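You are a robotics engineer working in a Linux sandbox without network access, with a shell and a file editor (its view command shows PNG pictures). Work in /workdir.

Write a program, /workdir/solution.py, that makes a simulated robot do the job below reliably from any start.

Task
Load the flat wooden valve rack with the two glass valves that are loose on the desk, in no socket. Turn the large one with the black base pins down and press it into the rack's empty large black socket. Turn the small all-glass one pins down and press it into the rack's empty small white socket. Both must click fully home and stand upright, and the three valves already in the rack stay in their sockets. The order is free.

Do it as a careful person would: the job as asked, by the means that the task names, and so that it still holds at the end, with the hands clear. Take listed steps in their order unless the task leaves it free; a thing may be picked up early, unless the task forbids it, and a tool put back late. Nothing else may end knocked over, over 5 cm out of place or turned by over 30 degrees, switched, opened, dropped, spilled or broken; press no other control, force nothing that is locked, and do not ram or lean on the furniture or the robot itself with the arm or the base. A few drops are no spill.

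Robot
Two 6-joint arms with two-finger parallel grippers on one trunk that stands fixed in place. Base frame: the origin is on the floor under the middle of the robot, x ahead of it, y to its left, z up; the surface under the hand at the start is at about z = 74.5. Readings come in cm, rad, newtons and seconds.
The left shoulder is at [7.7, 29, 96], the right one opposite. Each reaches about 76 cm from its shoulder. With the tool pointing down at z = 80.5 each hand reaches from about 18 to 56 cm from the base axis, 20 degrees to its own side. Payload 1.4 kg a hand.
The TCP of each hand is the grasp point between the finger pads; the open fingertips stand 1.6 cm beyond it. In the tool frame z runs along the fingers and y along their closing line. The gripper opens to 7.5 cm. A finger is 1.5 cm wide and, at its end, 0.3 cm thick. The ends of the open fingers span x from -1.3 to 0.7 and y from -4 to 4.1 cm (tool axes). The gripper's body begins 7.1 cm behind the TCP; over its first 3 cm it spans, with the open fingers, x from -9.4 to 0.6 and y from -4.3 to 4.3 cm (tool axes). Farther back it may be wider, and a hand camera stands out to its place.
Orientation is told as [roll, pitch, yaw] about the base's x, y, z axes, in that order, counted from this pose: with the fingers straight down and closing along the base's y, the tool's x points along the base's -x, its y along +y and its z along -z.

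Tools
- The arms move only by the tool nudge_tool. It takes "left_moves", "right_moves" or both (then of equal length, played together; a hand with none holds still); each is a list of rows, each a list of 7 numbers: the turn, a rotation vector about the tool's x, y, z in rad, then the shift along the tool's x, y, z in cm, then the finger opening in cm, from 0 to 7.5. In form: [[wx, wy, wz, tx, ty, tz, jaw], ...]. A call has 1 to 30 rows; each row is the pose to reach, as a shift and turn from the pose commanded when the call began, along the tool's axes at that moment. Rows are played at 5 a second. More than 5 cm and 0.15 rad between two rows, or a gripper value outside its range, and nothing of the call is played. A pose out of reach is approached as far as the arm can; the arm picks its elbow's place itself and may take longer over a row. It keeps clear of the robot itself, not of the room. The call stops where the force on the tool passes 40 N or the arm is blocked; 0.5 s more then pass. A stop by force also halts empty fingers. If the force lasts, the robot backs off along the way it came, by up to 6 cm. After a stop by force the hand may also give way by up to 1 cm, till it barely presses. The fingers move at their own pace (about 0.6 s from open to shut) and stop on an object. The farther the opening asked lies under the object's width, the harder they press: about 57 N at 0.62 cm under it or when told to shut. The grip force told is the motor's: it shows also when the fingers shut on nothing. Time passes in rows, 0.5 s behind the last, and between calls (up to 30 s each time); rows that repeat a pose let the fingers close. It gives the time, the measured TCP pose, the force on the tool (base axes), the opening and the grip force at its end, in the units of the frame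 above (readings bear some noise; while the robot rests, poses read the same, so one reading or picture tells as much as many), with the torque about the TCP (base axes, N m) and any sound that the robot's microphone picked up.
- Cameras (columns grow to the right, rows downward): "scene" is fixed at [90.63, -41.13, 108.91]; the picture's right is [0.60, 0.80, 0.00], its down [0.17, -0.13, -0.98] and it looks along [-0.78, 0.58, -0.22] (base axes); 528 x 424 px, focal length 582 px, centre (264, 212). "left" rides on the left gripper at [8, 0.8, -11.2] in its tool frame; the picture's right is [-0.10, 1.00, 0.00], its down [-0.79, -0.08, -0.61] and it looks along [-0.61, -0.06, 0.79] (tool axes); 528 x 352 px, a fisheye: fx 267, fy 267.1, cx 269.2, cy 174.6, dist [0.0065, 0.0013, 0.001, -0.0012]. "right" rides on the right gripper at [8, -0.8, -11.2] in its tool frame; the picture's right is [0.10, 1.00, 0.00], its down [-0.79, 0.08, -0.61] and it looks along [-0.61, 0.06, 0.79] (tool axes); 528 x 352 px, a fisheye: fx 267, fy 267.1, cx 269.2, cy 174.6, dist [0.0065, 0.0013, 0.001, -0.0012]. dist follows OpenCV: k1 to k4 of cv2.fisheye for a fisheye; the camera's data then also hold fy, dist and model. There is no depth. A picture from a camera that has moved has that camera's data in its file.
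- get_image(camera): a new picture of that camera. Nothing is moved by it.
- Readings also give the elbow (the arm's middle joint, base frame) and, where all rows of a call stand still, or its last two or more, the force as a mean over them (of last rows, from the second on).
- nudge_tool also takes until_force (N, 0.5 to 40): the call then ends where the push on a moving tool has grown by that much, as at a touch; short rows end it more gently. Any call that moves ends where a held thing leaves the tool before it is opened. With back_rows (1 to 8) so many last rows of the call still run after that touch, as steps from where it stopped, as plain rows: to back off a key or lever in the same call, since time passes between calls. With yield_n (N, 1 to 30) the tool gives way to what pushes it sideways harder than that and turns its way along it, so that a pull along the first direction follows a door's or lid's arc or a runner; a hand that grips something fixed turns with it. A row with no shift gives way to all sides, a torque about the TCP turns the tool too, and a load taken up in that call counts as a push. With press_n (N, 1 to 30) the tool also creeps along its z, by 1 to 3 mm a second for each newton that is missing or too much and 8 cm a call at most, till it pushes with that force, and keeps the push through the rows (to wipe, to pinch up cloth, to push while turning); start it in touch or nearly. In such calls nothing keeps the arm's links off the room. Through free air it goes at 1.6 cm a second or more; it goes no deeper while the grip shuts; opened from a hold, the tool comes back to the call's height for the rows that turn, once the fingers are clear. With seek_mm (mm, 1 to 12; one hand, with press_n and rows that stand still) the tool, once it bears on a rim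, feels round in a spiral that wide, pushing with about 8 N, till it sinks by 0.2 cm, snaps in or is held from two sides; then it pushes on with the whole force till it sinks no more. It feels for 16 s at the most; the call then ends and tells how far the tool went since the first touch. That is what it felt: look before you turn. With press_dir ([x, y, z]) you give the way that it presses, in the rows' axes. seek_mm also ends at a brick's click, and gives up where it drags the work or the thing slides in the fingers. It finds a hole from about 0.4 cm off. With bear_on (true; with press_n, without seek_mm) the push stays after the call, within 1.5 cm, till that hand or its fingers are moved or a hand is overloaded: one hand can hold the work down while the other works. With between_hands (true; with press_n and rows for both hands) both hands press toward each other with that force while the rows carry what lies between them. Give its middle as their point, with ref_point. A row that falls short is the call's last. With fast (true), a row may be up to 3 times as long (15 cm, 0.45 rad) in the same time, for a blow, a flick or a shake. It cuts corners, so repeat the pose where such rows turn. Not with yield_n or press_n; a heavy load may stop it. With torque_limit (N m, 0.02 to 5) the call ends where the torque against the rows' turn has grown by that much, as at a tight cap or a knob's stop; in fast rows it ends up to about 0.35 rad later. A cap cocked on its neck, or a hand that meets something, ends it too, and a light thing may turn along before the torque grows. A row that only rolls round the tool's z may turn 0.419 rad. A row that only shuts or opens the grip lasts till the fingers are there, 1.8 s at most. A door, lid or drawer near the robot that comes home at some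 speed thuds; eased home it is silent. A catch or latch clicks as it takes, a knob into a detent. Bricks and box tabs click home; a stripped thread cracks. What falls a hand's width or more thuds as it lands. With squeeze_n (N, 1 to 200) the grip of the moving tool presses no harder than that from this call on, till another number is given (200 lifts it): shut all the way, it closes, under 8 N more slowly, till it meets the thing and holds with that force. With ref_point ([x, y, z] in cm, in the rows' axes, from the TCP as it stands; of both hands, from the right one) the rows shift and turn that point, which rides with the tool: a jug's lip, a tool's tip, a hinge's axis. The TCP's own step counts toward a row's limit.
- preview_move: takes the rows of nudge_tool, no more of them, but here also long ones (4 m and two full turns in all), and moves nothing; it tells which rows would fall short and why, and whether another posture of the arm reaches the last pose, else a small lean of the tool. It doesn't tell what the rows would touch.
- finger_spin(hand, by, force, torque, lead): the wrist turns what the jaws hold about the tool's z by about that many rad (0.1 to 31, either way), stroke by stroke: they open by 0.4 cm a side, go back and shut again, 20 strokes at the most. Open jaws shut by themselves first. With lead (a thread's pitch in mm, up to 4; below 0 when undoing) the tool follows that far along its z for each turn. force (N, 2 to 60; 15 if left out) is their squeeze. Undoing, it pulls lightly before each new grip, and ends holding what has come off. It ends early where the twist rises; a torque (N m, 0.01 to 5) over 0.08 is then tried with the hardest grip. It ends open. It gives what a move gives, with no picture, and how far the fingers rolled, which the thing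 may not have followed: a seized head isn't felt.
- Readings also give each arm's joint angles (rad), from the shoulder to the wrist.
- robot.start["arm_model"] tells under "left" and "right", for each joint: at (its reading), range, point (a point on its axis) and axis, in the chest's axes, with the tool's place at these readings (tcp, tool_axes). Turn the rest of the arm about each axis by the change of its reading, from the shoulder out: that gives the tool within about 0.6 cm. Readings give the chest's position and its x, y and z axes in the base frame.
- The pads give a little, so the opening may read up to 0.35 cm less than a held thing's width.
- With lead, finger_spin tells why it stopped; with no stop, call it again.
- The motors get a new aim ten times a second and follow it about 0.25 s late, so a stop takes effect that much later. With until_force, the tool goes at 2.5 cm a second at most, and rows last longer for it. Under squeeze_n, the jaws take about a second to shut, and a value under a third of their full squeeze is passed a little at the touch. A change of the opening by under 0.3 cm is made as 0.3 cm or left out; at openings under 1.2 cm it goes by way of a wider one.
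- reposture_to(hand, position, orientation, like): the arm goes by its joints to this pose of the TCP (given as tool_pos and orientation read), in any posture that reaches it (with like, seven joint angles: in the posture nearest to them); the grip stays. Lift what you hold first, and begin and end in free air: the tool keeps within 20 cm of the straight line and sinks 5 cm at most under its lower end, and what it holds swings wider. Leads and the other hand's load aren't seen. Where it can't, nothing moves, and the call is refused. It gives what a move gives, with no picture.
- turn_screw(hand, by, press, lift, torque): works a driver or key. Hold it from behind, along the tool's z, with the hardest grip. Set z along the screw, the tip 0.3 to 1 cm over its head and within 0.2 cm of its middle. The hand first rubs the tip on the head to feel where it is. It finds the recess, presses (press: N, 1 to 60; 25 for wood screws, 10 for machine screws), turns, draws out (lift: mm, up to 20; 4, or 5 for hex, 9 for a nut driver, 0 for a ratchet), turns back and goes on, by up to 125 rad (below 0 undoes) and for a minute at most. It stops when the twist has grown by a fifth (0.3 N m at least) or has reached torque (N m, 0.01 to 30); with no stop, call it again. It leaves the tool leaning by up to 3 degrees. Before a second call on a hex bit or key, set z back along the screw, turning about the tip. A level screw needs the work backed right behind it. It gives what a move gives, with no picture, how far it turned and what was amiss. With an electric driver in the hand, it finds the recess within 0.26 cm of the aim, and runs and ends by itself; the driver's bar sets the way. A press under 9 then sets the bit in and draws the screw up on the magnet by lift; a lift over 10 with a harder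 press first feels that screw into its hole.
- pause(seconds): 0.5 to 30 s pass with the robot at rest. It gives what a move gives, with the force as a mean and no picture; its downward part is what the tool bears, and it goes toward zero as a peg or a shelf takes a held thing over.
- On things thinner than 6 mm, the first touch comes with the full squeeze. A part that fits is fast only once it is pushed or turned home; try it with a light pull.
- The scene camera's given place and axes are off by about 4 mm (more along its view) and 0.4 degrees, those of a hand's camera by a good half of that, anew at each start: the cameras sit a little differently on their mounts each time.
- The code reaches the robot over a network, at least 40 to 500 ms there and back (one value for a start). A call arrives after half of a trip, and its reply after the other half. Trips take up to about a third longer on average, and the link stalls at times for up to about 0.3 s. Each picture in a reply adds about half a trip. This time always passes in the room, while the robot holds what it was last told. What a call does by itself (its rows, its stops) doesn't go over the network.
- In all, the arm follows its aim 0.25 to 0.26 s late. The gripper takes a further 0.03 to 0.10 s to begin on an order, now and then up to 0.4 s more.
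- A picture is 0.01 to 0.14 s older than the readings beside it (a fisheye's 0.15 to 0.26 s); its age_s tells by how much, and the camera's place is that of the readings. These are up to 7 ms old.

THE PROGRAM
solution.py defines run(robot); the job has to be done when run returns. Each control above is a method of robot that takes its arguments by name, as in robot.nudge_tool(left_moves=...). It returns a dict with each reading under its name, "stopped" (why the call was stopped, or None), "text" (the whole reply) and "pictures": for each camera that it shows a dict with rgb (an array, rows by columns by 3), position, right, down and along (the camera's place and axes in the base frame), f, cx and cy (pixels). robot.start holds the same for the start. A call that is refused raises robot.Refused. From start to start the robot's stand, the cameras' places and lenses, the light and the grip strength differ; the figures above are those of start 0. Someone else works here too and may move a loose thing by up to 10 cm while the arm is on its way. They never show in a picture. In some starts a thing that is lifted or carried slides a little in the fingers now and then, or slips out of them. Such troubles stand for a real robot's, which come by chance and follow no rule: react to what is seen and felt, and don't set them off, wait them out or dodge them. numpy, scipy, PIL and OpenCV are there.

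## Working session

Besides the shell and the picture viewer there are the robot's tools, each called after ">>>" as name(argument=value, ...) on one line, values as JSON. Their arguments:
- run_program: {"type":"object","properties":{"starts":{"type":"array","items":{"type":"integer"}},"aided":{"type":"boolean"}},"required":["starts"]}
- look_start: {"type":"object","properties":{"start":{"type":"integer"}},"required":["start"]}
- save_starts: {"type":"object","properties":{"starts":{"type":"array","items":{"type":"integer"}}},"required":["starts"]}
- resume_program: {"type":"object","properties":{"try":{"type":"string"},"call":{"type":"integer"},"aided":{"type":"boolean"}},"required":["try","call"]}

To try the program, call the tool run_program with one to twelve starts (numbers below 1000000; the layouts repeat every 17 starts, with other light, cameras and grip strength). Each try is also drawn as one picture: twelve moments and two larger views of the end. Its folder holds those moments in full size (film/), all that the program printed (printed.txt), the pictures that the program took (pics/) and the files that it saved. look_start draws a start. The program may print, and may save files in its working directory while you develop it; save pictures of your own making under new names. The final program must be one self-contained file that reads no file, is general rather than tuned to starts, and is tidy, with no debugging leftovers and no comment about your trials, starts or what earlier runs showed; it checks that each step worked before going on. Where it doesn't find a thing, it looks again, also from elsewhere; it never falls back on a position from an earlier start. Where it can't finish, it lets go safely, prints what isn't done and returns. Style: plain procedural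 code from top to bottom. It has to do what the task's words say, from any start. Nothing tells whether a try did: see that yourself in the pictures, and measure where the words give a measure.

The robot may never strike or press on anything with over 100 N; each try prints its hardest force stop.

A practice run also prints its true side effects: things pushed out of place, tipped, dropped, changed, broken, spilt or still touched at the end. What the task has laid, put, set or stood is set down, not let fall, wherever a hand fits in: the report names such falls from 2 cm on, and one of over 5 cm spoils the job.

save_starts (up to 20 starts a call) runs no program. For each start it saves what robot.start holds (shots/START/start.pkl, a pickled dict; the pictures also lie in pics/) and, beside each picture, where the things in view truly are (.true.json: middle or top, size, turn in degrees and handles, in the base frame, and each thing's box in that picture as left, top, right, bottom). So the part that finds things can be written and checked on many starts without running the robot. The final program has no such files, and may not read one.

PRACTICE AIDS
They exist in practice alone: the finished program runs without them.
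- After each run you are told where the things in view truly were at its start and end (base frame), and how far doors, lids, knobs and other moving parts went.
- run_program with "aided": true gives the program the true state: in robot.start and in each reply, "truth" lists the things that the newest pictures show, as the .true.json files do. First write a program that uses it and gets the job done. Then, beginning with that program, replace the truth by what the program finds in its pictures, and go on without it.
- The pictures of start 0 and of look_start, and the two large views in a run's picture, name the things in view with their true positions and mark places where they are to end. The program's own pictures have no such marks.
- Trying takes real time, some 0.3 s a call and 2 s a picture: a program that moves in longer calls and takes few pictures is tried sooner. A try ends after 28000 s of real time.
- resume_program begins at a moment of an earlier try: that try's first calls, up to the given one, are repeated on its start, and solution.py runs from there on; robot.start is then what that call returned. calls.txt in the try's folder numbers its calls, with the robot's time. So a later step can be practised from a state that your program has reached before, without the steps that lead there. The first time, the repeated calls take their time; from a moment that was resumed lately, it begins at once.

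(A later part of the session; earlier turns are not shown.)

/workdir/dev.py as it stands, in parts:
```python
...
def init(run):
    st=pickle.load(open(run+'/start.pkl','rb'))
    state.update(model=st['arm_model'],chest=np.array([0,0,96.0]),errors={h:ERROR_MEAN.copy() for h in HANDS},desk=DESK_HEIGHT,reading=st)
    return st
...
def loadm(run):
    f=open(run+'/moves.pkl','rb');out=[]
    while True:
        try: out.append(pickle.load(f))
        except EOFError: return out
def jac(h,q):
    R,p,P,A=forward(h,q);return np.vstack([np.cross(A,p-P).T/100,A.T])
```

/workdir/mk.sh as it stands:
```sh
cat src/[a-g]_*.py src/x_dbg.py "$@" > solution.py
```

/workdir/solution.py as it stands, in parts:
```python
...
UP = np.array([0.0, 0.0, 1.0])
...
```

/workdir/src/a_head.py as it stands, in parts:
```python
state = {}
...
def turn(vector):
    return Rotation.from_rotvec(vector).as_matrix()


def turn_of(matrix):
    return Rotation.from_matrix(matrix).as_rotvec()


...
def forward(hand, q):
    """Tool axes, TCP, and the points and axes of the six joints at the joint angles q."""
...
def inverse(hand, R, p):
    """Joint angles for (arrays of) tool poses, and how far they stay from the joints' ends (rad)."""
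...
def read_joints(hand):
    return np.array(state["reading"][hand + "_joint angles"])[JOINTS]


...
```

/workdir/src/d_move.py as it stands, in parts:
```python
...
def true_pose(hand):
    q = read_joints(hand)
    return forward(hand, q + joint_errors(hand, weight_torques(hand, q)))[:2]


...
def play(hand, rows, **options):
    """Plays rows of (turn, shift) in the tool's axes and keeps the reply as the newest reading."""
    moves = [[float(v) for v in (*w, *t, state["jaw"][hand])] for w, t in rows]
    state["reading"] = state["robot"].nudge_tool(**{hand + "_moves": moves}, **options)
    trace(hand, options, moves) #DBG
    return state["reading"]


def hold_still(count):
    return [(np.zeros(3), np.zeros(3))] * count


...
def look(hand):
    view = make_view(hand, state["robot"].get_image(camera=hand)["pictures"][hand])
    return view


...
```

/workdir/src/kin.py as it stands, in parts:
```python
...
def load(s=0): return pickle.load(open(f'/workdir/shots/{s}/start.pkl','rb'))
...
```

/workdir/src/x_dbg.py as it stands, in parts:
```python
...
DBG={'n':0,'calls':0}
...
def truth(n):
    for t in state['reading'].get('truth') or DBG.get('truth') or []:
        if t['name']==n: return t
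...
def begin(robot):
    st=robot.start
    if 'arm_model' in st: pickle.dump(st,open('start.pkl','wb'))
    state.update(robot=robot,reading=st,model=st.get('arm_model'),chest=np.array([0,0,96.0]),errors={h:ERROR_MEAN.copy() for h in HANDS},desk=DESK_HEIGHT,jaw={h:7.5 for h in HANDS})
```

```bash
cd /workdir && cat src/b_cam.py src/c_cal.py src/d_move.py
```

```text
# ---------------------------------------------------------------- cameras

def project(view, points):
    """Pixels of base-frame points in a hand camera's picture."""
    X = (np.asarray(points, float) - view["c"]) @ view["R"]
    r = np.hypot(X[..., 0], X[..., 1]) + 1e-9
    angle = np.arctan2(r, X[..., 2])
    scale = angle * np.polyval(view["lens"], angle * angle) / r
    return view["centre"] + view["focal"] * X[..., :2] * scale[..., None]


def own_rays(view, pixels):
    """Rays through pixels, in the camera's own axes."""
    xy = (np.asarray(pixels, float) - view["centre"]) / view["focal"]
    bent = np.linalg.norm(xy, axis=-1, keepdims=True) + 1e-9
    angle = bent
    for _ in range(4):
        angle = bent / np.polyval(view["lens"], angle * angle)
    return np.concatenate([xy / bent * np.sin(angle), np.cos(angle)], -1)


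def make_view(hand, picture):
    R, p = read_pose(hand)
    q = read_joints(hand)
    axes = nearest_turn([picture["right"], picture["down"], picture["along"]]).T
    view = {"hand": hand, "q": q, "load": weight_torques(hand, q), "play": np.zeros(6),
            "mount": (R.T @ axes, R.T @ (picture["position"] - p)),
            "rgb": np.asarray(picture["rgb"], np.float32), "opening": state["reading"][hand + "_opening"],
            "centre": np.array([picture["cx"], picture["cy"]]) - 0.5, "focal": np.array([picture["f"], picture["fy"]]),
            "lens": np.r_[np.array(picture["dist"])[::-1], 1.0]}
    place_view(view)
    return view


def joint_errors(hand, load):
    errors = state["errors"][hand]
    return errors[:6] + errors[6:12] * load


def place_view(view):
    """Sets the camera's true place from the joint readings and what is known of their errors."""
    hand = view["hand"]
    errors = state["errors"][hand]
    R, p, points, axes = forward(hand, view["q"] + joint_errors(hand, view["load"]) + view["play"])
    view["tool"] = R, p
    view["R"] = R @ turn(errors[12:15]) @ view["mount"][0]
    view["c"] = p + R @ (view["mount"][1] + errors[15:18])
    view["by_joint"] = np.vstack([axes.T, np.cross(axes, view["c"] - points).T])


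def finger_outline(side, opening):
    """Corner points of one finger in the tool frame."""
    y = opening / 2
    return np.array([[x, side * (y + out), z] for x, out, z in FINGER])


def free_of_hand(view):
    """Mask of the pixels that the camera's own gripper and the lens's rim leave free."""
    rows, columns = view["rgb"].shape[:2]
    mask = np.zeros((rows, columns), np.uint8)
    cv2.circle(mask, tuple(int(v) for v in view["centre"]), int(1.06 * view["focal"][0]), 1, -1)
    R, p = view["tool"]
    for part in (finger_outline(-1, view["opening"]), finger_outline(1, view["opening"]), PALM):
        points = (part[:, None] + part[None]).reshape(-1, 3) / 2
        outline = cv2.convexHull(project(view, p + points @ R.T).astype(np.int32))
        cv2.fillPoly(mask, [outline], 0)
    return cv2.erode(mask, np.ones((11, 11), np.uint8))


# ---------------------------------------------------------------- calibration on the desk's grain

def desk_points(cells):
    cells = np.asarray(cells, float)
    return np.concatenate([DESK_CORNER + cells * CELL, np.full(cells.shape[:-1] + (1,), state["desk"])], -1)


def grain_map(view):
    """The picture laid flat on the desk, with only its fine pattern left, and where that is valid."""
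    points = desk_points(np.stack(np.indices(DESK_CELLS), -1))
    pixels = project(view, points).astype(np.float32)
    valid = cv2.remap(free_of_hand(view), pixels, None, cv2.INTER_NEAREST)
    valid &= unit(view["c"] - points)[..., 2] > 0.45
    flat = cv2.remap(np.log(view["rgb"].mean(2) + 10), pixels, None, cv2.INTER_CUBIC, borderMode=cv2.BORDER_REPLICATE)
    fine = cv2.GaussianBlur(flat, (0, 0), 0.9) - cv2.GaussianBlur(flat, (0, 0), 4)
    return fine / np.sqrt(cv2.GaussianBlur(fine * fine, (0, 0), 6) + 0.005 ** 2) * valid, valid


def match_grain(first, second, reach):
    """Patches of one grain map found again in another: both places and a weight matrix for each."""
    half, found = 18, []
    padded = np.pad(second[0], reach)
    whole = [cv2.erode(valid, np.ones((2 * half, 2 * half), np.uint8), borderValue=0) for _, valid in (first, second)]
    for i in range(half, DESK_CELLS[0] - half, 24):
        for j in range(half, DESK_CELLS[1] - half, 30):
            if not (whole[0][i, j] and second[1][i, j]):
                continue
            score = cv2.matchTemplate(padded[i - half:i + half + 2 * reach + 1, j - half:j + half + 2 * reach + 1],
                                      first[0][i - half:i + half + 1, j - half:j + half + 1], cv2.TM_CCORR)
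            score /= (2 * half + 1) ** 2
            a, b = np.unravel_index(score.argmax(), score.shape)
            if score[a, b] < 0.25 or min(a, b) < 1 or max(a, b) >= 2 * reach:
                continue
            s = score[a - 1:a + 2, b - 1:b + 2].astype(float)
            cross = (s[2, 2] + s[0, 0] - s[0, 2] - s[2, 0]) / 4
            bend = -np.array([[s[0, 1] + s[2, 1] - 2 * s[1, 1], cross], [cross, s[1, 0] + s[1, 2] - 2 * s[1, 1]]])
            if np.linalg.eigvalsh(bend)[0] > 1e-3:
                shift = np.array([a, b]) - reach + np.linalg.solve(bend, [s[2, 1] - s[0, 1], s[1, 2] - s[1, 0]]) / 2
                found.append([i, j, i + shift[0], j + shift[1], *np.linalg.cholesky(bend).T.ravel()])
    if len(found) < 8:
        return np.zeros((0, 8))
    found = np.array(found)
    warp, agree = cv2.estimateAffine2D(found[:, :2].copy(), found[:, 2:4].copy(), ransacReprojThreshold=3)
    if warp is None or agree.sum() < 8 or np.abs(warp[:, :2] - np.eye(2)).max() > 0.2:
        return np.zeros((0, 8))
    return found[agree.ravel() > 0]


def desk_hits(view, rays, column, size):
    """Where rays meet the desk, and the derivatives of that by all unknowns of the calibration."""
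    d = rays @ view["R"].T
    reach = (state["desk"] - view["c"][2]) / d[:, 2]
    along = np.eye(3)[:2] - (d[:, :2] / d[:, 2:])[:, :, None] * UP
    by_turn = along @ np.cross(np.eye(3)[None], (d * reach[:, None])[:, None]).transpose(0, 2, 1)
    by_joint = np.concatenate([by_turn, along], 2) @ view["by_joint"]
    J = np.zeros((len(d), 2, size))
    first = 18 * HANDS.index(view["hand"])
    J[:, :, first:first + 18] = np.concatenate(
        [by_joint, by_joint * view["load"], by_turn @ view["tool"][0], along @ view["tool"][0]], 2)
    J[:, :, 36] = d[:, :2] / d[:, 2:]
    J[:, :, column:column + 6] = by_joint
    return view["c"][:2] + d[:, :2] * reach[:, None], J


def calibrate(views, reaches):
    """Fits the joints' and camera mounts' errors so that all pictures agree on the desk's grain.
    Returns the number of patches that each picture shares with the others."""
    size = 37 + 6 * len(views)
    spread = np.r_[ERROR_SPREAD, ERROR_SPREAD, 0.15, np.tile(PLAY_SPREAD, len(views))]
    expected = np.r_[ERROR_MEAN, ERROR_MEAN, DESK_HEIGHT, np.zeros(size - 37)]
    for reach in reaches:
        maps = [grain_map(view) for view in views]
        links, shared = [], np.zeros(len(views), int)
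        for i in range(len(views)):
            for j in range(i):
                found = match_grain(maps[i], maps[j], reach)
                if len(found):
                    rays = [own_rays(views[k], project(views[k], desk_points(found[:, c:c + 2])))
                            for k, c in ((i, 0), (j, 2))]
                    links.append((i, j, *rays, found[:, 4:].reshape(-1, 2, 2) / 0.03))
                    shared[[i, j]] += len(found)
        for soft in np.geomspace(reach, 1.5, 8):
            x = np.r_[state["errors"]["left"], state["errors"]["right"], state["desk"],
                      np.ravel([view["play"] for view in views])]
            H, g = np.diag(spread ** -2), (x - expected) / spread ** 2
            cost=0 #DBG
            for i, j, rays_i, rays_j, weight in links:
                a, Ja = desk_hits(views[i], rays_i, 37 + 6 * i, size)
                b, Jb = desk_hits(views[j], rays_j, 37 + 6 * j, size)
                miss = (weight @ (a - b)[..., None])[..., 0]
                trust = 1 / (1 + (miss * miss).sum(1) / soft ** 2)
                J = (weight @ (Ja - Jb) * trust[:, None, None]).reshape(-1, size)
                cost+=(soft**2*(1-trust)).sum() #DBG
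                H += J.T @ J
                g += J.T @ (miss * trust[:, None]).ravel()
            x -= np.linalg.solve(H, g)
            state['H']=H;state['cost']=(cost,((x-expected)**2/spread**2)[:37].sum(),((x-expected)**2/spread**2)[37:].sum()) #DBG
            state["errors"], state["desk"] = {"left": x[:18], "right": x[18:36]}, x[36]
            for view, play in zip(views, x[37:].reshape(-1, 6)):
                view["play"] = play
                place_view(view)
    return shared


# ---------------------------------------------------------------- moving

def true_pose(hand):
    q = read_joints(hand)
    return forward(hand, q + joint_errors(hand, weight_torques(hand, q)))[:2]


def as_read(hand, R, p):
    """The joint readings at which the tool truly has the given pose."""
    q = inverse(hand, R, p)[0]
    return q - joint_errors(hand, weight_torques(hand, q))


def play(hand, rows, **options):
    """Plays rows of (turn, shift) in the tool's axes and keeps the reply as the newest reading."""
    moves = [[float(v) for v in (*w, *t, state["jaw"][hand])] for w, t in rows]
    state["reading"] = state["robot"].nudge_tool(**{hand + "_moves": moves}, **options)
    trace(hand, options, moves) #DBG
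    return state["reading"]


def hold_still(count):
    return [(np.zeros(3), np.zeros(3))] * count


def set_jaw(hand, opening, **options):
    state["jaw"][hand] = opening
    return play(hand, hold_still(3), **options)


def follow(hand, path, step, **options):
    """Follows a function from [0, 1] to tool poses in rows of at most `step` cm. False if it was stopped."""
    shares = np.linspace(0, 1, 41)
    poses = [path(s) for s in shares]
    effort = [max(np.linalg.norm(b[1] - a[1]) / step, np.linalg.norm(turn_of(a[0].T @ b[0])) / min(0.13, 0.06 * step))
              for a, b in zip(poses, poses[1:])]
    spent = np.r_[0, np.cumsum(effort) + 1e-9 * np.arange(1, 41)]
    poses = [path(s) for s in np.interp(np.linspace(0, spent[-1], int(spent[-1]) + 2), spent, shares)]
    for first in range(0, len(poses) - 1, 22):
        R, p = poses[first]
        rows = [(turn_of(R.T @ Rk), R.T @ (pk - p)) for Rk, pk in poses[first + 1:first + 23]]
        if play(hand, rows + rows[-1:], **options)["stopped"]:
            return False
    return True


def pose_error(hand, R, p):
    now = true_pose(hand)
    return np.linalg.norm(now[1] - p), np.degrees(np.linalg.norm(turn_of(now[0].T @ R)))


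def move(hand, R, p, step=2.0, within=None, **options):
    """Moves the tool in a straight line; with `within` (cm), corrects until it is that near."""
    for _ in range(8 if within else 1):
        R0, p0 = forward(hand, read_joints(hand))[:2]
        R1, p1 = forward(hand, as_read(hand, R, p))[:2]
        w = turn_of(R0.T @ R1)
        if not follow(hand, lambda s: (R0 @ turn(s * w), p0 + s * (p1 - p0)), step, **options):
            return False
        distance, angle = pose_error(hand, R, p)
        if not within or (distance < within and angle < 8 * within):
            break
    return True


def travel(hand, R, p, step=3.5):
    """Moves the tool through free air by its joints, never lower than the ends of the way."""
    q0, q1 = read_joints(hand), as_read(hand, R, p)
    low = [(HAND_POINTS @ Rk.T + pk)[:, 2].min() for Rk, pk in (forward(hand, q)[:2] for q in (q0, q1))]

    def path(s):
        Rk, pk = forward(hand, q0 + s * (q1 - q0))[:2]
        return Rk, pk + UP * max(0, low[0] + s * (low[1] - low[0]) - (HAND_POINTS @ Rk.T + pk)[:, 2].min())

    return follow(hand, path, step)


def look(hand):
    view = make_view(hand, state["robot"].get_image(camera=hand)["pictures"][hand])
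    return view


def park(hand):
    travel(hand, leaning(0, 10), np.array([30.0, 36.0 if hand == "left" else -36.0, 100.0]))


def survey():
    """Takes pictures of the desk and the rack with both hands from many sides."""
    views = []
    park("left")
    for hand, side in (("right", -1), ("left", 1)):
        for yaw, lean, tip, x, y, z in SURVEY:
            travel(hand, leaning(side * yaw, lean) @ turn([np.radians(side * tip), 0, 0]), np.array([x, side * y + 3, z]))
            views.append(look(hand))
        park(hand)
    return views
```

```bash
cd /workdir && cat src/e_sock.py src/x_dbg.py e4.py e5h.py e5.py; cat dev.py view.py
```

```text
# ---------------------------------------------------------------- finding the sockets

def sample(image, pixels):
    """An image's values at arrays of pixels."""
    flat = np.asarray(pixels, np.float32).reshape(-1, 2)
    padded = np.resize(flat, (len(flat) // 1000 + 1, 1000, 2))
    values = cv2.remap(image, padded, None, cv2.INTER_LINEAR, borderMode=cv2.BORDER_CONSTANT)
    return values.reshape((-1,) + image.shape[2:])[:len(flat)].reshape(pixels.shape[:-1] + image.shape[2:])


def best_of(score, start, spread, rounds=14, count=300):
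    """Climbs a score that takes many candidates at once, by sampling ever nearer round the best ones."""
    random = np.random.default_rng(0)
    best, shape = np.array(start, float), np.diag(spread)
    middle = best
    for _ in range(rounds):
        candidates = np.vstack([best, middle, middle + random.normal(size=(count, len(best))) @ shape])
        scores = score(candidates)
        elite = candidates[np.argsort(-scores)[:count // 8]]
        best, middle = elite[0], elite.mean(0)
        shape = np.linalg.cholesky(0.3 * shape.T @ shape + np.cov(elite.T)).T
    return best, scores.max()


def circle(radius, degrees):
    angles = np.radians(degrees)
    return np.stack([radius * np.cos(angles), radius * np.sin(angles), 0 * angles * radius], -1)


def seen_from_above(views, points):
    """The pictures laid onto level points and averaged."""
    total, weights = 0, 1e-9
    for view in views:
        pixels, offset = project(view, points), view["c"] - points
        weight = sample(free_of_hand(view).astype(np.float32), pixels) * unit(offset)[..., 2] ** 4 / (offset ** 2).sum(-1)
        total, weights = total + sample(view["rgb"], pixels) * weight[..., None], weights + weight
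    return (total / weights[..., None]).astype(np.float32)


def socket_score(kind, views, poses):
    """How well a ring of brass contacts shows at each of the poses (x, y, z, heading)."""
    pitch = kind["pins"][1] - kind["pins"][0]
    angles = poses[:, 3:] + kind["pins"]
    spots = np.stack([circle(kind["ring"] * scale, angles + shift)
                      for scale, shift in ((1, 0), (1, pitch / 2), (1, -pitch / 2), (0.66, 0), (1.34, 0))])
    total, weights = 0, 1e-9
    for view in views:
        offset = view["c"] - poses[0, :3]
        if sample(free_of_hand(view), project(view, poses[0, :3] + circle(kind["ring"], kind["pins"]))).all():
            channel = view["rgb"][..., :2].mean(2) if kind["dark"] else -view["rgb"][..., 2]
            values = sample(cv2.GaussianBlur(channel, (0, 0), 0.6), project(view, poses[:, None, :3] + spots))
            contrast = values[0] - values[1:].mean(0)
            weight = max(unit(offset)[2], 0) / (offset @ offset)
            total, weights = total + weight * (np.sign(contrast) * np.sqrt(np.abs(contrast))).mean(1), weights + weight
    return np.zeros(len(poses)) + total / weights


def fit_socket(kind, views, start, spread):
    """The socket's top (x, y, z), its heading and its score, near a first guess."""
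    pose, score = best_of(lambda poses: socket_score(kind, views, poses), start, spread)
    headings = np.tile(pose, (len(kind["pins"]) + 1, 1))
    headings[:, 3] += np.r_[0, kind["pins"]]
    pose = headings[socket_score(kind, views, headings).argmax()]
    return pose, score


def find_socket(kind, views):
    """The best empty socket of this kind at the rack's height, or None."""
    cell, height = 0.1, state["desk"] + kind["socket_top"]
    x, y = np.meshgrid(np.arange(35, 63, cell), np.arange(-30, 40, cell), indexing="ij")
    blue = np.log(seen_from_above(views, np.stack([x, y, height + 0 * x], -1)) + 20)
    flat = blue.mean(2) if kind["dark"] else -blue[..., 2]
    r = np.hypot(*(np.indices((45, 45)) - 22)) * cell
    pattern = (r > kind["socket_radius"]) + (0.5 if kind["dark"] else 0.3) * (np.abs(r - kind["ring"]) < 0.15)
    match = cv2.matchTemplate(np.pad(flat, 22, "edge"), (pattern - pattern.mean()).astype(np.float32), cv2.TM_CCORR)
    fits = []
    for _ in range(6):
        i, j = np.unravel_index(match.argmax(), match.shape)
        match[max(i - 15, 0):i + 15, max(j - 15, 0):j + 15] = match.min()
        fits.append(fit_socket(kind, views, [x[i, j], y[i, j], height, 0], [0.15, 0.15, 0.1, 12]))
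    pose, score = max(fits, key=lambda fit: fit[1])
    log("socket", pose, np.array([f[1] for f in fits])) #DBG
    return pose if score > 1.0 else None


import pickle,os,time
np.set_printoptions(precision=2,suppress=True,linewidth=170)
DBG={'n':0,'calls':0}
def log(*a): print(*a,file=open('log.txt','a'))
def truth(n):
    for t in state['reading'].get('truth') or DBG.get('truth') or []:
        if t['name']==n: return t
def trace(hand,options,moves):
    pickle.dump((hand,options,moves,{k:v for k,v in state['reading'].items() if k!='pictures'}),open('moves.pkl','ab'))
    r=state['reading'];R,p=true_pose(hand);DBG['calls']+=1
    extra=[l for l in r['text'].split('\n') if not l.startswith(('clock','left_','right_','chest','left joints','right joints'))]
    tv=[(t['name'][0],t['centre'],t['yaw'],t['tilt']) for t in r.get('truth') or [] if t['name'] in('power valve','driver valve') and t['name']==DBG.get('watch')]
    log('#%d %s t=%.1f'%(DBG['calls'],hand[0],r['clock']),p,'F',r[hand+'_wrist_force'],'jaw',r[hand+'_opening'],r[hand+'_gripper_force'],options or '',*tv,*extra)
def look(hand,tag='v'):
    r=state['robot'].get_image(camera=hand);DBG['n']+=1;DBG['calls']+=1
    d=dict(r['pictures'][hand]);d['read']={k:v for k,v in state['reading'].items() if k not in('pictures','arm_model')};d['truth']=r.get('truth');d['cam']=hand
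    d['state']={k:state[k] for k in state if k not in('robot','reading','model','views')}
    pickle.dump(d,open('s%03d_%s_%s.pkl'%(DBG['n'],hand,tag),'wb'))
    log('#%d look'%DBG['calls'],DBG['n'],hand,tag)
    if hand=='scene': return
    v=make_view(hand,d);v['truth']={t['name']:t for t in d['truth'] or []};v['n']=DBG['n']
    return v
def begin(robot):
    st=robot.start
    if 'arm_model' in st: pickle.dump(st,open('start.pkl','wb'))
    state.update(robot=robot,reading=st,model=st.get('arm_model'),chest=np.array([0,0,96.0]),errors={h:ERROR_MEAN.copy() for h in HANDS},desk=DESK_HEIGHT,jaw={h:7.5 for h in HANDS})
def plan_handover(giver,taker,G,T,n=100000):
    # G,T: (R,p) of each tool in the valve's frame
    rng=np.random.default_rng(0)
    V=Rotation.random(n,random_state=0).as_matrix();p=rng.uniform([30,-10,88],[44,10,102],(n,3))
    sc=np.full(n,0.5)
    for h,(R,t) in((giver,G),(taker,T)):
        for back in(0,5):
            sc=np.minimum(sc,inverse(h,V@R,p+V@(t-back*R[:,2]))[1])
        low=p[:,2]+(V[:,2]@(HAND_POINTS@R.T+t).T).min(1)
        sc=np.minimum(sc,(low-86)*0.2)
    i=(sc-0.01*p[:,2]).argmax();log('handover',p[i],V[i][:,2],sc[i])
    return V[i],p[i]
def flip(name,shift,zg,zt,bg,bt,yg,yt):
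    DBG['watch']=name
    c=np.array(DBG['T'][name]['centre'])+shift;c[2]=state['desk']
    G=(leaning(yg,bg),np.array([0,0,zg]));T=(FLIP@leaning(yt,bt),np.array([0,0,zt]))
    R,p=G[0],c+G[1]
    travel('right',R,p+UP*12);move('right',R,p-R[:,2]*5,within=0.3);look('right','pre')
    move('right',R,p,step=1,within=0.15);look('right','at')
    set_jaw('right',0,squeeze_n=30)
    Rn,pn=true_pose('right');G=(Rn,pn-c)
    move('right',R,p+UP*14);look('right','held')
    V,o=plan_handover('right','left',G,T)
    travel('right',V@G[0],o+V@G[1]);move('right',V@G[0],o+V@G[1],within=0.3)
    Rn,pn=true_pose('right');V=Rn@G[0].T;o=pn-V@G[1]
    R,p=V@T[0],o+V@T[1]
    travel('left',R,p-R[:,2]*6-V[:,2]*2);move('left',R,p-R[:,2]*4,within=0.3);look('left','h0');look('right','h0')
    state['jaw']['left']=5.0
    move('left',R,p,step=1,within=0.1);look('left','h1');look('right','h1');look('scene','h1')
    set_jaw('left',0,squeeze_n=40);look('left','h2');look('right','h2')
    set_jaw('right',5.5)
    Rn,pn=true_pose('right');move('right',Rn,pn-Rn[:,2]*6,step=1.5);look('left','h3');look('right','h3')
    Rn,pn=true_pose('left');return (V.T@Rn,V.T@(pn-o))
def run(robot):
    begin(robot);DBG['T']={t['name']:t for t in robot.start['truth']}
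    views=survey();log(calibrate(views,(40,10,6)))
    so=find_socket(LARGE,views);sn=find_socket(SMALL,views)
    shift=so[:3]-DBG['T']['right octal rack socket']['centre']-[0,0,0.8];log('shift',shift,state['desk'])
    T=flip('power valve',shift+[0.2,0,0],7.0,2.5,20,30,30,-30)
    park('right')
    s=np.array(DBG['T']['right octal rack socket']['centre'])+shift+[0,0,0.8]
    o=s+UP*(9.4+6)
    travel('left',FLIP@T[0],o+FLIP@T[1]);look('left','over')
    move('left',FLIP@T[0],o+FLIP@T[1]-UP*5,within=0.2);look('left','over')
    pickle.dump(({k:state[k] for k in('model','errors','desk','jaw')},DBG,T,shift),open('ctx.pkl','wb'))
    print(os.getcwd(),os.path.exists('/workdir/dev.py'),DBG['calls'])
def restore(robot,run):
    begin(robot);st,d,T,shift=pickle.load(open('/workdir/runs/'+run+'/ctx.pkl','rb'));state.update(st);DBG.update(d)
    play('left',hold_still(1))
    return T,shift
def servo(name,sock,off,h,dyaw=0,n=4):
    L=DBG['T'][name]['size'][2];s=DBG['T'][sock]
    goal=np.array(s['centre']);goal[2]=s['foot_top_z'][1]+L/2+h;goal[:2]+=off
    for k in range(n):
        c=np.array(truth(name)['centre']);R,p=true_pose('left')
        if k and np.linalg.norm(c-goal)<0.08: break
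        move('left',about_z(dyaw if k==0 else 0)@R,p+goal-c,step=1)
def press(n,rows=10,**kw):
    R,p=true_pose('left')
    return play('left',hold_still(rows),press_n=n,press_dir=[round(float(v),3) for v in R.T@-UP],**kw)
def run(robot):
    T,shift=restore(robot,'007_start0')
    R,p=true_pose('left');p=p+[-3,0,7]
    move('left',R,p)
    rng=np.random.default_rng(0)
    def rel(d,w=np.zeros(3),n=1,hold=2):
        R,_=read_pose('left');play('left',[(R.T@w*k/n,R.T@np.array(d,float)*k/n) for k in list(range(1,n+1))+[n]*hold])
    for ax in range(3):
        for s in [1]*5+[-1]*8+[1]*3: rel(np.eye(3)[ax]*s*0.15)
    for k in range(20): rel(rng.normal(size=3)*0.7,rng.normal(size=3)*0.03,2)
import sys,pickle,glob,time,os
exec(''.join(open('/workdir/src/'+f).read() for f in sorted(os.listdir('/workdir/src')) if f[1]=='_' and f[0] in 'abcdefg' and f.endswith('.py')),globals())
np.set_printoptions(precision=2,suppress=True,linewidth=170)
def init(run):
    st=pickle.load(open(run+'/start.pkl','rb'))
    state.update(model=st['arm_model'],chest=np.array([0,0,96.0]),errors={h:ERROR_MEAN.copy() for h in HANDS},desk=DESK_HEIGHT,reading=st)
    return st
def loadv(f):
    d=pickle.load(open(f,'rb'));state['reading']=d['read'];v=make_view(d['cam'],d);v['truth']={t['name']:t for t in d['truth'] or []};v['file']=f
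    return v
def draw(v,curves,sc=1.5,box=None):
    im=cv2.resize(v['rgb'][:,:,::-1].astype(np.uint8),None,fx=sc,fy=sc,interpolation=cv2.INTER_CUBIC)
    for P in curves:
        uv=np.round(((project(v,P)+.5)*sc-.5)*8).astype(np.int32)
        if len(uv)==1: cv2.circle(im,tuple(uv[0]),8,(0,0,255),-1,cv2.LINE_AA,3)
        else: cv2.polylines(im,[uv],False,(0,255,0),1,cv2.LINE_AA,3)
    if box is not None:
        u,h=project(v,box[0]),box[1];M=np.array([[1,0,-(u[0]-h)*sc],[0,1,-(u[1]-h)*sc]]).round()
        im=cv2.warpAffine(im,M,(int(2*h*sc),int(2*h*sc)))
    return im
def truth_curves(v):
    a=np.linspace(0,2*np.pi,30);out=[]
    for n,t in v['truth'].items():
        if n=='valve rack':
            x,y,_=t['centre'];C=np.array([[x-4.5,y-15,76.7],[x+4.5,y-15,76.7],[x+4.5,y+15,76.7],[x-4.5,y+15,76.7],[x-4.5,y-15,76.7]])
            out+=[np.linspace(C[i],C[i+1],20) for i in range(4)]
        elif ('valve' in n or 'socket' in n) and 'size' in t and 'tester' not in n:
            out+=[np.c_[t['centre'][0]+t['size'][0]/2*np.cos(a),t['centre'][1]+t['size'][0]/2*np.sin(a),z+0*a] for z in t['foot_top_z']]
    return out
def mont(ims,nc,name='a'):
    ims=list(ims)
    while len(ims)%nc: ims.append(ims[0]*0)
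    cv2.imwrite(f'/workdir/v/{name}.png',np.vstack([np.hstack(ims[i:i+nc]) for i in range(0,len(ims),nc)]))
def log(*a): print(*a)
def loadm(run):
    f=open(run+'/moves.pkl','rb');out=[]
    while True:
        try: out.append(pickle.load(f))
        except EOFError: return out
def jac(h,q):
    R,p,P,A=forward(h,q);return np.vstack([np.cross(A,p-P).T/100,A.T])
import sys,pickle,cv2,numpy as np
# view.py out scale ncols file[:x0,y0,x1,y1] ...
out,sc,nc=sys.argv[1],float(sys.argv[2]),int(sys.argv[3]);ims=[]
for a in sys.argv[4:]:
    f,_,c=a.partition(':');f=sorted(__import__('glob').glob(f))[0]
    im=pickle.load(open(f,'rb'))['rgb'][:,:,::-1] if f.endswith('pkl') else cv2.imread(f)
    if c:
        x0,y0,x1,y1=map(int,c.split(','));im=im[y0:y1,x0:x1]
    ims.append(cv2.resize(im,None,fx=sc,fy=sc,interpolation=cv2.INTER_CUBIC))
H=max(i.shape[0] for i in ims);W=max(i.shape[1] for i in ims)
ims=[cv2.copyMakeBorder(i,0,H-i.shape[0]+2,0,W-i.shape[1]+2,0) for i in ims]
while len(ims)%nc: ims.append(np.zeros_like(ims[0]))
cv2.imwrite('v/'+out+'.png',np.vstack([np.hstack(ims[i:i+nc]) for i in range(0,len(ims),nc)]))
```

```bash
cd /workdir && cat runs/008_start0/log.txt | cut -c1-260 | head -40; tail -5 runs/007_start0/log.txt | cut -c1-250; python3 -c "
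import pickle
st=pickle.load(open('runs/007_start0/start.pkl','rb'))
for t in st['truth']:
    if 'rack' in t['name'] or 'valve' in t['name']: print(t)
"
```

```text
#71 l t=133.2 [51.77  5.37 86.03] F [-0.7, -1.0, 0.7] jaw 2.98 33.6  ('p', [52.8, 4.7, 84.2], 89.0, 2) 
#72 l t=134.6 [51.87  5.62 85.3 ] F [0.0, -0.8, 2.1] jaw 2.98 34.1  ('p', [53.0, 5.0, 83.5], 89.0, 2) 
#73 look 29 left a
#74 l t=137.1 [52.51  5.41 84.83] F [1.8, -1.1, 3.8] jaw 2.98 33.7 {'press_n': 8, 'press_dir': [0.502, 0.0, 0.865]} ('p', [53.6, 4.7, 83.0], 89.0, 3) 
#75 l t=138.9 [52.93  5.19 84.74] F [0.4, -1.5, 7.3] jaw 2.98 32.9 {'press_n': 8, 'press_dir': [0.525, -0.002, 0.851]} ('p', [54.1, 4.4, 83.0], 89.0, 4) 
#76 l t=140.8 [53.21  5.03 84.73] F [-0.4, -1.0, 9.0] jaw 2.98 33.0 {'press_n': 8, 'press_dir': [0.543, -0.003, 0.84]} ('p', [54.4, 4.3, 83.0], 90.0, 4) 
#77 look 30 left b
#78 l t=143.3 [53.98  4.72 83.12] F [-4.5, 2.4, 9.9] jaw 2.97 32.3 {'press_n': 20, 'press_dir': [0.557, -0.003, 0.83]} ('p', [55.2, 3.9, 81.6], 91.0, 1) 
#79 l t=145.3 [54.95  4.24 82.77] F [-2.4, 1.1, 13.4] jaw 2.95 32.3 {'press_n': 20, 'press_dir': [0.584, -0.004, 0.812]} ('p', [56.1, 3.4, 81.4], 93.0, 5) 
#80 l t=147.2 [56.23  3.57 82.49] F [-3.1, 0.7, 13.5] jaw 2.95 31.4 {'press_n': 20, 'press_dir': [0.625, -0.002, 0.781]} ('p', [57.4, 2.8, 81.2], 93.0, 8) 
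#81 look 31 left c
#82 l t=151.2 [58.88  2.55 80.26] F [-2.0, 0.7, 2.8] jaw 2.97 32.4 {'press_n': 30, 'press_dir': [0.674, -0.002, 0.738]} ('p', [59.5, 2.1, 79.0], 90.0, 31) stopped in row 10 (left hand): the arm was blocked; the commanded pose is now the measured one stops so f
#83 look 32 left c
#84 look 33 scene c
#66 l t=127.8 [51.25  5.35 90.93] F [-4.0, 2.0, 0.5] jaw 2.98 34.1  ('p', [52.2, 4.6, 89.2], 89.0, 2) 
#67 look 27 left over
#68 l t=130.0 [51.81  5.27 86.55] F [0.2, 0.3, 1.2] jaw 2.98 33.4  ('p', [52.9, 4.5, 84.8], 89.0, 2) 
#69 l t=131.5 [51.77  5.37 86.03] F [-1.2, -0.8, 1.0] jaw 2.98 33.2  ('p', [52.8, 4.6, 84.2], 89.0, 2) 
#70 look 28 left over
{'name': 'right octal rack socket', 'centre': [53.0, 5.0, 77.5], 'size': [3.3, 3.3, 1.6], 'yaw': -90.0, 'tilt': 0, 'foot_top_z': [76.7, 78.3]}
{'name': 'right noval rack socket', 'centre': [53.5, -6.0, 77.1], 'size': [2.2, 2.2, 0.9], 'yaw': -90.0, 'tilt': 0, 'foot_top_z': [76.7, 77.6]}
{'name': 'power valve', 'centre': [38.0, 2.0, 79.2], 'size': [3.2, 3.2, 9.4], 'yaw': -90.0, 'tilt': 180, 'foot_top_z': [74.5, 83.9]}
{'name': 'driver valve', 'centre': [38.0, -12.0, 77.3], 'size': [2.1, 2.1, 5.6], 'yaw': -90.0, 'tilt': 180, 'foot_top_z': [74.5, 80.1]}
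{'name': 'spare rectifier valve', 'centre': [53.0, 11.0, 81.5], 'size': [3.2, 3.2, 9.0], 'yaw': -90.0, 'tilt': 0, 'foot_top_z': [77.0, 86.0]}
{'name': 'spare power valve', 'centre': [53.0, 17.0, 81.7], 'size': [3.2, 3.2, 9.4], 'yaw': -90.0, 'tilt': 0, 'foot_top_z': [77.0, 86.4]}
{'name': 'valve rack', 'centre': [51.5, 5.0, 75.6], 'size': [30.0, 9.0, 2.2], 'yaw': -90.0, 'tilt': 0, 'foot_top_z': [74.5, 76.7]}
{'name': 'spare preamp valve', 'centre': [53.5, -0.5, 79.8], 'size': [2.1, 2.1, 5.6], 'yaw': -90.0, 'tilt': 0, 'foot_top_z': [76.9, 82.6]}
{'name': 'valve type knob', 'centre': [66.1, 7.0, 82.9], 'handles': [[66.1, 7.0, 83.1]], 'moves': 'turns', 'axis': [0.0, 0.0, -1.0], 'pivot': [66.1, 7.0, 82.0], 'now': -0.0, 'shut_open': [-50.0, 100.0]}
```

```bash
cd /workdir && cat > e5h.py <<'E'
def restore(robot,run):
    begin(robot);st,d,T,shift=pickle.load(open('/workdir/runs/'+run+'/ctx.pkl','rb'));state.update(st);DBG.update(d)
    play('left',hold_still(1))
    return T,shift
STICK=np.radians([0.24,0.77,0.41,0.28,0.27,0.28])
def step(hand,d,w=np.zeros(3),amp=1.15,n=1,**kw):
    # shift d, turn w in true base axes, then shake the friction out
    R,p=true_pose(hand);q=read_joints(hand);R0,p0=forward(hand,q)[:2]
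    w,d=R.T@w,R.T@np.array(d,float)
    rows=[(w*k/n,d*k/n) for k in range(1,n+1)]
    if amp:
        for s in(1,1,-1,-1):
            R1,p1=forward(hand,q+s*amp*STICK*[1,-1,1,1,1,1])[:2]
            rows.append((w+turn_of(R0.T@R1),d+R0.T@(p1-p0)))
    return play(hand,rows+[(w,d)]*2,**kw)
def servo(name,sock,off,h,dyaw=0,n=4,hand='left'):
    L=DBG['T'][name]['size'][2];s=DBG['T'][sock]
    goal=np.array(s['centre']);goal[2]=s['foot_top_z'][1]+L/2+h;goal[:2]+=off
    for k in range(n):
        c=np.array(truth(name)['centre'])
        if k and np.linalg.norm(c-goal)<0.08: break
        step(hand,goal-c)
def press(n,rows=10,**kw):
    R,p=true_pose('left')
    return play('left',hold_still(rows),press_n=n,press_dir=[round(float(v),3) for v in R.T@-UP],**kw)
E
cat > e5.py <<'E'
def run(robot):
    T,shift=restore(robot,'007_start0')
    step('left',[0,0,0]);step('left',[0,0,0])
    servo('power valve','right octal rack socket',[0,0],0.5)
    for d in([.1,0,0],[-.1,0,0],[0,.1,0],[0,-.1,0],[0,0,.1],[0,0,-.1]): step('left',d)
    R0,p0=true_pose('left')
    for k in range(22):
        R,p=true_pose('left');d=p0-p;d[2]=-0.2
        step('left',d,turn_of(R0@R.T)*0.7)
        if state['reading']['stopped']: break
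    look('left','a')
E
sh mk.sh e5h.py e5.py
```

```text
(no output)
```

>>> resume_program(try="007_start0", call=70, aided=true)

```text
start 0: the program ran to its end; ended at 210 s after 35 calls; force stops 0; side effects: power valve is still touched; picture: runs/010_start0/film.png
truly, at the start (base frame, cm): right octal rack socket middle [53.0, 5.0, 77.5], turned -90.0 degrees; right noval rack socket middle [53.5, -6.0, 77.1], turned -90.0 degrees; power valve middle [38.0, 2.0, 79.2], turned -90.0 degrees; driver valve middle [38.0, -12.0, 77.3], turned -90.0 degrees; spare rectifier valve middle [53.0, 11.0, 81.5], turned -90.0 degrees; spare power valve middle [53.0, 17.0, 81.7], turned -90.0 degrees; glass fuse middle [48.7, 1.0, 77.9], turned -90.0 degrees; blackened fuse middle [48.7, -3.5, 77.9], turned -90.0 degrees; valve rack middle [51.5, 5.0, 75.6], turned -90.0 degrees; spare preamp valve middle [53.5, -0.5, 79.8], turned -90.0 degrees; glass beaker middle [58.0, 25.5, 80.0], turned -90.0 degrees; valve type knob middle [66.1, 7.0, 82.9], turned to -0.0 degrees (shut -50.0, open 100.0); dummy load middle [55.7, -34.0, 78.1], turned -90.0 degrees; lid middle [62.5, 36.0, 85.3], turned -80.0 degrees; speaker plug middle [47.8, -42.0, 75.2], turned -177.0 degrees; amplifier plug middle [65.5, -22.8, 79.3], turned -90.0 degrees
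truly, at the end (base frame, cm): right octal rack socket middle [53.0, 5.0, 77.5], turned -90.0 degrees; right noval rack socket middle [53.5, -6.0, 77.1], turned -90.0 degrees; power valve middle [53.2, 4.8, 83.0], turned 90.0 degrees; spare rectifier valve middle [53.0, 11.0, 81.5], turned -90.0 degrees; spare preamp valve middle [53.5, -0.5, 79.8], turned -90.0 degrees; glass fuse middle [48.7, 1.0, 77.9], turned -90.0 degrees; valve rack middle [51.5, 5.0, 75.6], turned -90.0 degrees; blackened fuse middle [48.7, -3.5, 77.9], turned -90.0 degrees; spare power valve middle [53.0, 17.0, 81.7], turned -90.0 degrees; valve type knob middle [66.1, 7.0, 82.9], turned to -0.0 degrees (shut -50.0, open 100.0); test button middle [66.7, -4.5, 82.2], slid to -0.0 (shut 0.0, open 0.2); valve tester switch middle [66.4, 15.0, 82.3], turned to -12.0 degrees (shut -12.0, open 12.0); valve tester middle [72.0, 4.5, 78.2], turned -90.0 degrees; glass beaker middle [58.0, 25.5, 80.0], turned -90.0 degrees; driver valve middle [38.0, -12.0, 77.3], turned -90.0 degrees; bench outlet switch middle [65.9, -15.0, 78.4], turned to -12.0 degrees (shut -12.0, open 12.0)
truly, parts that move: valve type knob turns from -50 (shut) to 100 (open) degrees: -0 at the start, -0 to -0 on the way, -0 at the end; test button slides from 0 (shut) to 2 (open) mm: -0 at the start, -0 to -0 on the way, -0 at the end; valve tester switch turns from -12 (shut) to 12 (open) degrees: -12 at the start, -12 to -12 on the way, -12 at the end; bench outlet switch turns from -12 (shut) to 12 (open) degrees: -12 at the start, -12 to -12 on the way, -12 at the end
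```

```bash
cd /workdir && cat runs/010_start0/log.txt | cut -c1-200
```

```text
#71 l t=133.2 [51.77  5.37 86.03] F [0.0, 0.1, 1.5] jaw 2.98 33.2  ('p', [52.8, 4.7, 84.2], 89.0, 2)
#72 l t=135.5 [51.72  5.4  85.35] F [2.0, -0.9, -1.0] jaw 2.98 33.6  ('p', [52.8, 4.8, 83.5], 89.0, 2)
#73 l t=137.8 [51.72  5.4  85.35] F [2.2, -1.4, 0.0] jaw 2.98 33.2  ('p', [52.8, 4.8, 83.5], 89.0, 2)
#74 l t=140.1 [51.81  5.67 85.33] F [-2.3, 0.9, -0.3] jaw 2.98 33.6  ('p', [52.9, 5.1, 83.5], 89.0, 1)
#75 l t=142.4 [51.96  5.58 85.33] F [-0.2, 0.0, -0.2] jaw 2.98 33.6  ('p', [53.0, 5.0, 83.4], 89.0, 1)
#76 l t=144.7 [51.92  5.61 85.38] F [-1.9, 0.8, 0.6] jaw 2.98 34.0  ('p', [53.0, 5.0, 83.5], 89.0, 1)
#77 l t=147.0 [51.98  5.59 85.41] F [-2.0, 0.5, -0.4] jaw 2.98 33.4  ('p', [53.1, 5.0, 83.5], 89.0, 1)
#78 l t=149.3 [51.9   5.68 85.25] F [2.9, -1.7, 0.4] jaw 2.98 32.7  ('p', [52.9, 5.0, 83.3], 89.0, 1)
#79 l t=151.6 [51.94  5.71 85.23] F [1.1, 0.1, 0.1] jaw 2.98 33.3  ('p', [53.0, 5.0, 83.4], 89.0, 1)
#80 l t=153.9 [52.01  5.56 85.43] F [0.9, -0.7, 0.2] jaw 2.98 32.9  ('p', [53.1, 5.0, 83.5], 89.0, 1)
#81 l t=156.2 [52.01  5.5  85.53] F [3.4, -2.1, 0.4] jaw 2.98 32.8  ('p', [53.1, 5.0, 83.5], 89.0, 1)
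#82 l t=158.5 [51.89  5.56 85.16] F [2.1, -1.1, -0.4] jaw 2.98 33.2  ('p', [53.0, 5.0, 83.2], 89.0, 1)
#83 l t=160.8 [51.98  5.56 85.21] F [-1.0, 0.3, 0.3] jaw 2.98 34.0  ('p', [53.1, 5.0, 83.2], 89.0, 1)
#84 l t=163.1 [51.88  5.62 85.07] F [-0.2, 0.7, -0.7] jaw 2.98 32.9  ('p', [53.0, 5.0, 83.2], 89.0, 1)
#85 l t=165.4 [52.06  5.5  84.99] F [-0.1, -0.3, 1.2] jaw 2.98 32.7  ('p', [53.2, 4.9, 83.1], 89.0, 1)
#86 l t=167.7 [51.97  5.52 84.86] F [-1.3, 1.3, -0.1] jaw 2.98 32.3  ('p', [53.1, 4.9, 83.0], 89.0, 1)
#87 l t=170.1 [51.97  5.52 84.86] F [-1.0, 0.9, 1.7] jaw 2.98 32.9  ('p', [53.1, 4.9, 83.0], 89.0, 1)
#88 l t=172.4 [52.03  5.53 84.87] F [-0.4, 0.8, 1.4] jaw 2.98 32.7  ('p', [53.2, 4.9, 83.0], 89.0, 1)
#89 l t=174.7 [52.04  5.52 84.88] F [4.8, -1.7, 2.5] jaw 2.98 33.0  ('p', [53.2, 4.9, 83.0], 89.0, 1)
#90 l t=177.0 [52.01  5.48 84.83] F [1.4, -1.8, 2.9] jaw 2.98 32.9  ('p', [53.2, 4.9, 83.0], 89.0, 1)
#91 l t=179.3 [52.03  5.49 84.82] F [-1.2, 1.6, 1.8] jaw 2.98 32.2  ('p', [53.2, 4.9, 83.0], 89.0, 1)
#92 l t=181.6 [51.96  5.53 84.79] F [-2.2, 1.6, 2.5] jaw 2.98 32.6  ('p', [53.2, 4.9, 83.0], 89.0, 1)
#93 l t=183.9 [52.01  5.55 84.8 ] F [-3.9, 2.7, 1.4] jaw 2.98 32.7  ('p', [53.2, 4.9, 83.0], 89.0, 1)
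#94 l t=186.2 [51.97  5.4  84.74] F [-2.3, 0.8, 3.3] jaw 2.98 33.0  ('p', [53.2, 4.9, 83.0], 89.0, 1)
#95 l t=188.5 [52.04  5.54 84.77] F [1.0, -1.5, 4.8] jaw 2.98 33.1  ('p', [53.2, 4.9, 83.0], 89.0, 1)
#96 l t=190.8 [52.    5.54 84.71] F [0.4, 0.3, 4.7] jaw 2.97 32.9  ('p', [53.2, 4.9, 83.0], 89.0, 1)
#97 l t=193.1 [51.99  5.51 84.68] F [-1.1, 0.5, 4.2] jaw 2.97 32.3  ('p', [53.2, 4.9, 83.0], 89.0, 1)
#98 l t=195.4 [51.99  5.52 84.68] F [-1.1, 0.4, 5.3] jaw 2.97 32.6  ('p', [53.2, 4.9, 83.0], 89.0, 1)
#99 l t=197.7 [52.    5.53 84.68] F [-0.4, -0.5, 5.2] jaw 2.97 33.1  ('p', [53.2, 4.9, 83.0], 90.0, 1)
#100 l t=200.0 [52.05  5.48 84.73] F [2.4, -2.1, 7.9] jaw 2.97 32.3  ('p', [53.2, 4.8, 83.0], 89.0, 1)
#101 l t=202.3 [52.02  5.49 84.73] F [1.6, -1.1, 6.8] jaw 2.97 33.0  ('p', [53.2, 4.8, 83.0], 89.0, 1)
#102 l t=204.6 [51.98  5.51 84.7 ] F [-1.0, 0.0, 6.9] jaw 2.97 32.6  ('p', [53.2, 4.8, 83.0], 89.0, 1)
#103 l t=206.8 [51.97  5.52 84.67] F [-3.0, 1.5, 6.8] jaw 2.97 32.6  ('p', [53.2, 4.8, 83.0], 89.0, 1)
#104 l t=209.2 [52.04  5.51 84.7 ] F [-1.5, -0.2, 7.5] jaw 2.98 32.5  ('p', [53.2, 4.8, 83.0], 90.0, 1)
#105 look 29 left a
```

```bash
cd /workdir && cat > k3.py <<'E'
from dev import *
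init('runs/007_start0');state.update(pickle.load(open('runs/007_start0/ctx.pkl','rb'))[0])
M=loadm(sys.argv[1]);h='left'
state['reading']=M[2][3];q=read_joints(h);Rc,pc=forward(h,q)[:2]
E=[];Tq=[]
for hand,opt,mv,r in M[3:]:
    w,t=np.array(mv[-1][:3]),np.array(mv[-1][3:6]);pc=pc+Rc@t;Rc=Rc@turn(w)
    state['reading']=r;q=read_joints(h);e=inverse(h,Rc,pc)[0]-q
    W=np.r_[r[h+'_wrist_force'],r[h+'_wrist_torque']];tau=jac(h,q).T@W
    E.append(e);Tq.append(tau);print(np.degrees(e),tau,W)
E=np.array(E);Tq=np.array(Tq)
for j in range(6):
    A=np.c_[E[:,j],np.ones(len(E))];c=np.linalg.lstsq(A,-Tq[:,j],rcond=None)[0];print(j,c,np.std(A@c+Tq[:,j]))
print(np.degrees(q))
E
python3 k3.py runs/010_start0
```

```text
[-0.02  0.21 -0.39  0.05 -0.17 -0.09] [ 0.11  0.37  0.8   0.56 -0.04  0.08] [-2.3   0.9  -0.3  -0.03 -0.01  0.05]
[ 0.04  0.12 -0.26  0.   -0.14 -0.04] [ 0.05  0.1   0.1   0.04 -0.03  0.01] [-0.2   0.   -0.2  -0.02 -0.01  0.  ]
[ 0.04  0.04 -0.18 -0.16 -0.13  0.07] [ 0.11 -0.15  0.36  0.37 -0.04  0.02] [-1.9   0.8   0.6  -0.03 -0.03  0.  ]
[-0.01  0.08 -0.17 -0.28 -0.16  0.03] [ 0.29  0.4   0.71  0.48 -0.08  0.01] [-2.    0.5  -0.4   0.01 -0.01 -0.02]
[ 0.15 -0.01 -0.36 -0.05  0.04 -0.04] [ 0.   -0.55 -1.12 -0.8   0.05  0.01] [ 2.9  -1.7   0.4   0.04 -0.03  0.06]
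[ 0.05 -0.23 -0.01 -0.23 -0.19 -0.13] [-0.36 -0.19 -0.35 -0.27  0.11 -0.  ] [ 1.1   0.1   0.1  -0.03 -0.04  0.03]
[ 0.04 -0.13  0.22 -0.33 -0.13 -0.04] [ 0.06 -0.19 -0.37 -0.25 -0.    0.03] [ 0.9  -0.7   0.2   0.02  0.02  0.04]
[-0.02 -0.09  0.12 -0.16 -0.13 -0.04] [ 0.11 -0.58 -1.28 -0.93 -0.04  0.  ] [ 3.4  -2.1   0.4   0.    0.01  0.01]
[-0.02 -0.02 -0.64  0.47 -0.13 -0.04] [ 0.   -0.06 -0.59 -0.53  0.02 -0.04] [ 2.1  -1.1  -0.4   0.01 -0.04 -0.02]
[ 0.03  0.14 -0.39  0.23 -0.08  0.07] [ 0.1  -0.05  0.2   0.2  -0.01  0.01] [-1.    0.3   0.3   0.02 -0.01  0.01]
[ 0.08  0.1  -0.08 -0.26 -0.09 -0.08] [-0.24  0.45  0.43  0.22  0.08 -0.06] [-0.2   0.7  -0.7   0.03  0.03 -0.04]
[ 0.13  0.14  0.    0.01 -0.03 -0.15] [ 0.18 -0.65 -0.44 -0.14 -0.05 -0.  ] [-0.1  -0.3   1.2   0.   -0.02 -0.01]
[ 0.11  0.21 -0.04  0.22 -0.03 -0.12] [-0.28  0.21  0.53  0.38  0.07 -0.  ] [-1.3   1.3  -0.1  -0.03 -0.01  0.  ]
[ 0.1   0.38  0.05  0.19 -0.02 -0.13] [-0.2  -0.75 -0.19  0.12  0.07  0.01] [-1.    0.9   1.7   0.   -0.01  0.03]
[ 0.15  0.44  0.37  0.06  0.05 -0.13] [-0.28 -0.61 -0.21  0.07  0.1  -0.03] [-0.4   0.8   1.4   0.03  0.03  0.  ]
[ 0.19  0.6   0.47  0.21  0.11 -0.13] [-0.45 -1.7  -2.22 -1.26  0.16 -0.05] [ 4.8  -1.7   2.5   0.07  0.09  0.02]
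[ 0.18  0.71  0.52  0.41  0.17 -0.13] [ 0.5  -1.64 -1.52 -0.67 -0.17  0.03] [ 1.4  -1.8   2.9   0.02  0.08 -0.01]
[ 0.17  0.85  0.56  0.63  0.17 -0.15] [-0.45 -0.78 -0.11  0.2   0.12 -0.02] [-1.2   1.6   1.8  -0.04 -0.02  0.  ]
[ 0.16  1.28  0.03  1.31  0.19 -0.15] [-0.2  -1.01 -0.04  0.37  0.05  0.01] [-2.2   1.6   2.5  -0.01  0.01  0.01]
[ 0.22  1.4   0.24  1.21  0.28 -0.04] [-0.26 -0.3   0.86  0.86  0.06 -0.01] [-3.9   2.7   1.4  -0.05 -0.05 -0.02]
[ 0.09  1.34  0.59  1.12  0.28 -0.07] [ 0.2  -1.49 -0.43  0.2  -0.07  0.04] [-2.3   0.8   3.3  -0.03 -0.02  0.01]
[ 0.14  1.6   0.52  1.39  0.27 -0.11] [ 0.41 -2.49 -1.93 -0.65 -0.13  0.07] [ 1.   -1.5   4.8   0.07  0.15  0.04]
[ 0.13  1.77  0.45  1.63  0.19 -0.1 ] [-0.24 -2.33 -1.53 -0.38  0.07 -0.02] [0.4  0.3  4.7  0.05 0.11 0.  ]
[ 0.14  1.77  0.81  1.41  0.25 -0.09] [ 0.03 -2.   -1.01 -0.08  0.    0.02] [-1.1   0.5   4.2   0.03  0.04  0.02]
[0.13 1.84 1.09 1.26 0.25 0.01] [ 0.07 -2.54 -1.35 -0.16 -0.01  0.02] [-1.1   0.4   5.3   0.05  0.07  0.02]
[ 0.12  1.92  1.36  1.11  0.15 -0.14] [ 0.34 -2.56 -1.6  -0.35 -0.13  0.04] [-0.4  -0.5   5.2   0.03  0.12  0.  ]
[ 0.12  2.11  1.46  1.31  0.2  -0.11] [ 0.36 -4.21 -3.38 -1.25 -0.08  0.01] [ 2.4  -2.1   7.9   0.13  0.17  0.02]
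[ 0.11  2.31  1.43  1.6   0.22 -0.11] [ 0.09 -3.61 -2.76 -0.97 -0.01  0.  ] [ 1.6  -1.1   6.8   0.07  0.09  0.02]
[ 0.1   2.61  1.15  2.07  0.24 -0.12] [ 0.21 -3.35 -1.93 -0.33 -0.05  0.06] [-1.    0.    6.9   0.06  0.12  0.05]
[ 0.1   2.8   1.1   2.24  0.27 -0.12] [ 0.04 -3.11 -1.24  0.16 -0.02  0.04] [-3.    1.5   6.8   0.01  0.06  0.02]
[ 0.1   2.77  1.63  1.92  0.17 -0.24] [ 0.44 -3.6  -2.   -0.28 -0.18  0.11] [-1.5  -0.2   7.5   0.02  0.17  0.04]
0 [54.48 -0.12] 0.2506138678159263
1 [73.23  0.06] 0.570268572129439
2 [75.03  0.27] 0.710339526112071
3 [4.77 0.11] 0.5186114159415579
4 [5.06 0.  ] 0.08187225246443852
5 [ 5.41 -0.  ] 0.03464054237486682
[28.48 43.37 76.89 26.53 88.69 -5.39]
```

```bash
cd /workdir && cat > e5.py <<'E'
def run(robot):
    T,shift=restore(robot,'007_start0')
    press(8,rows=3,seek_mm=4)
    look('left','a')
    print(state['reading']['text'][-600:])
E
sh mk.sh e5h.py e5.py
```

```text
(no output)
```

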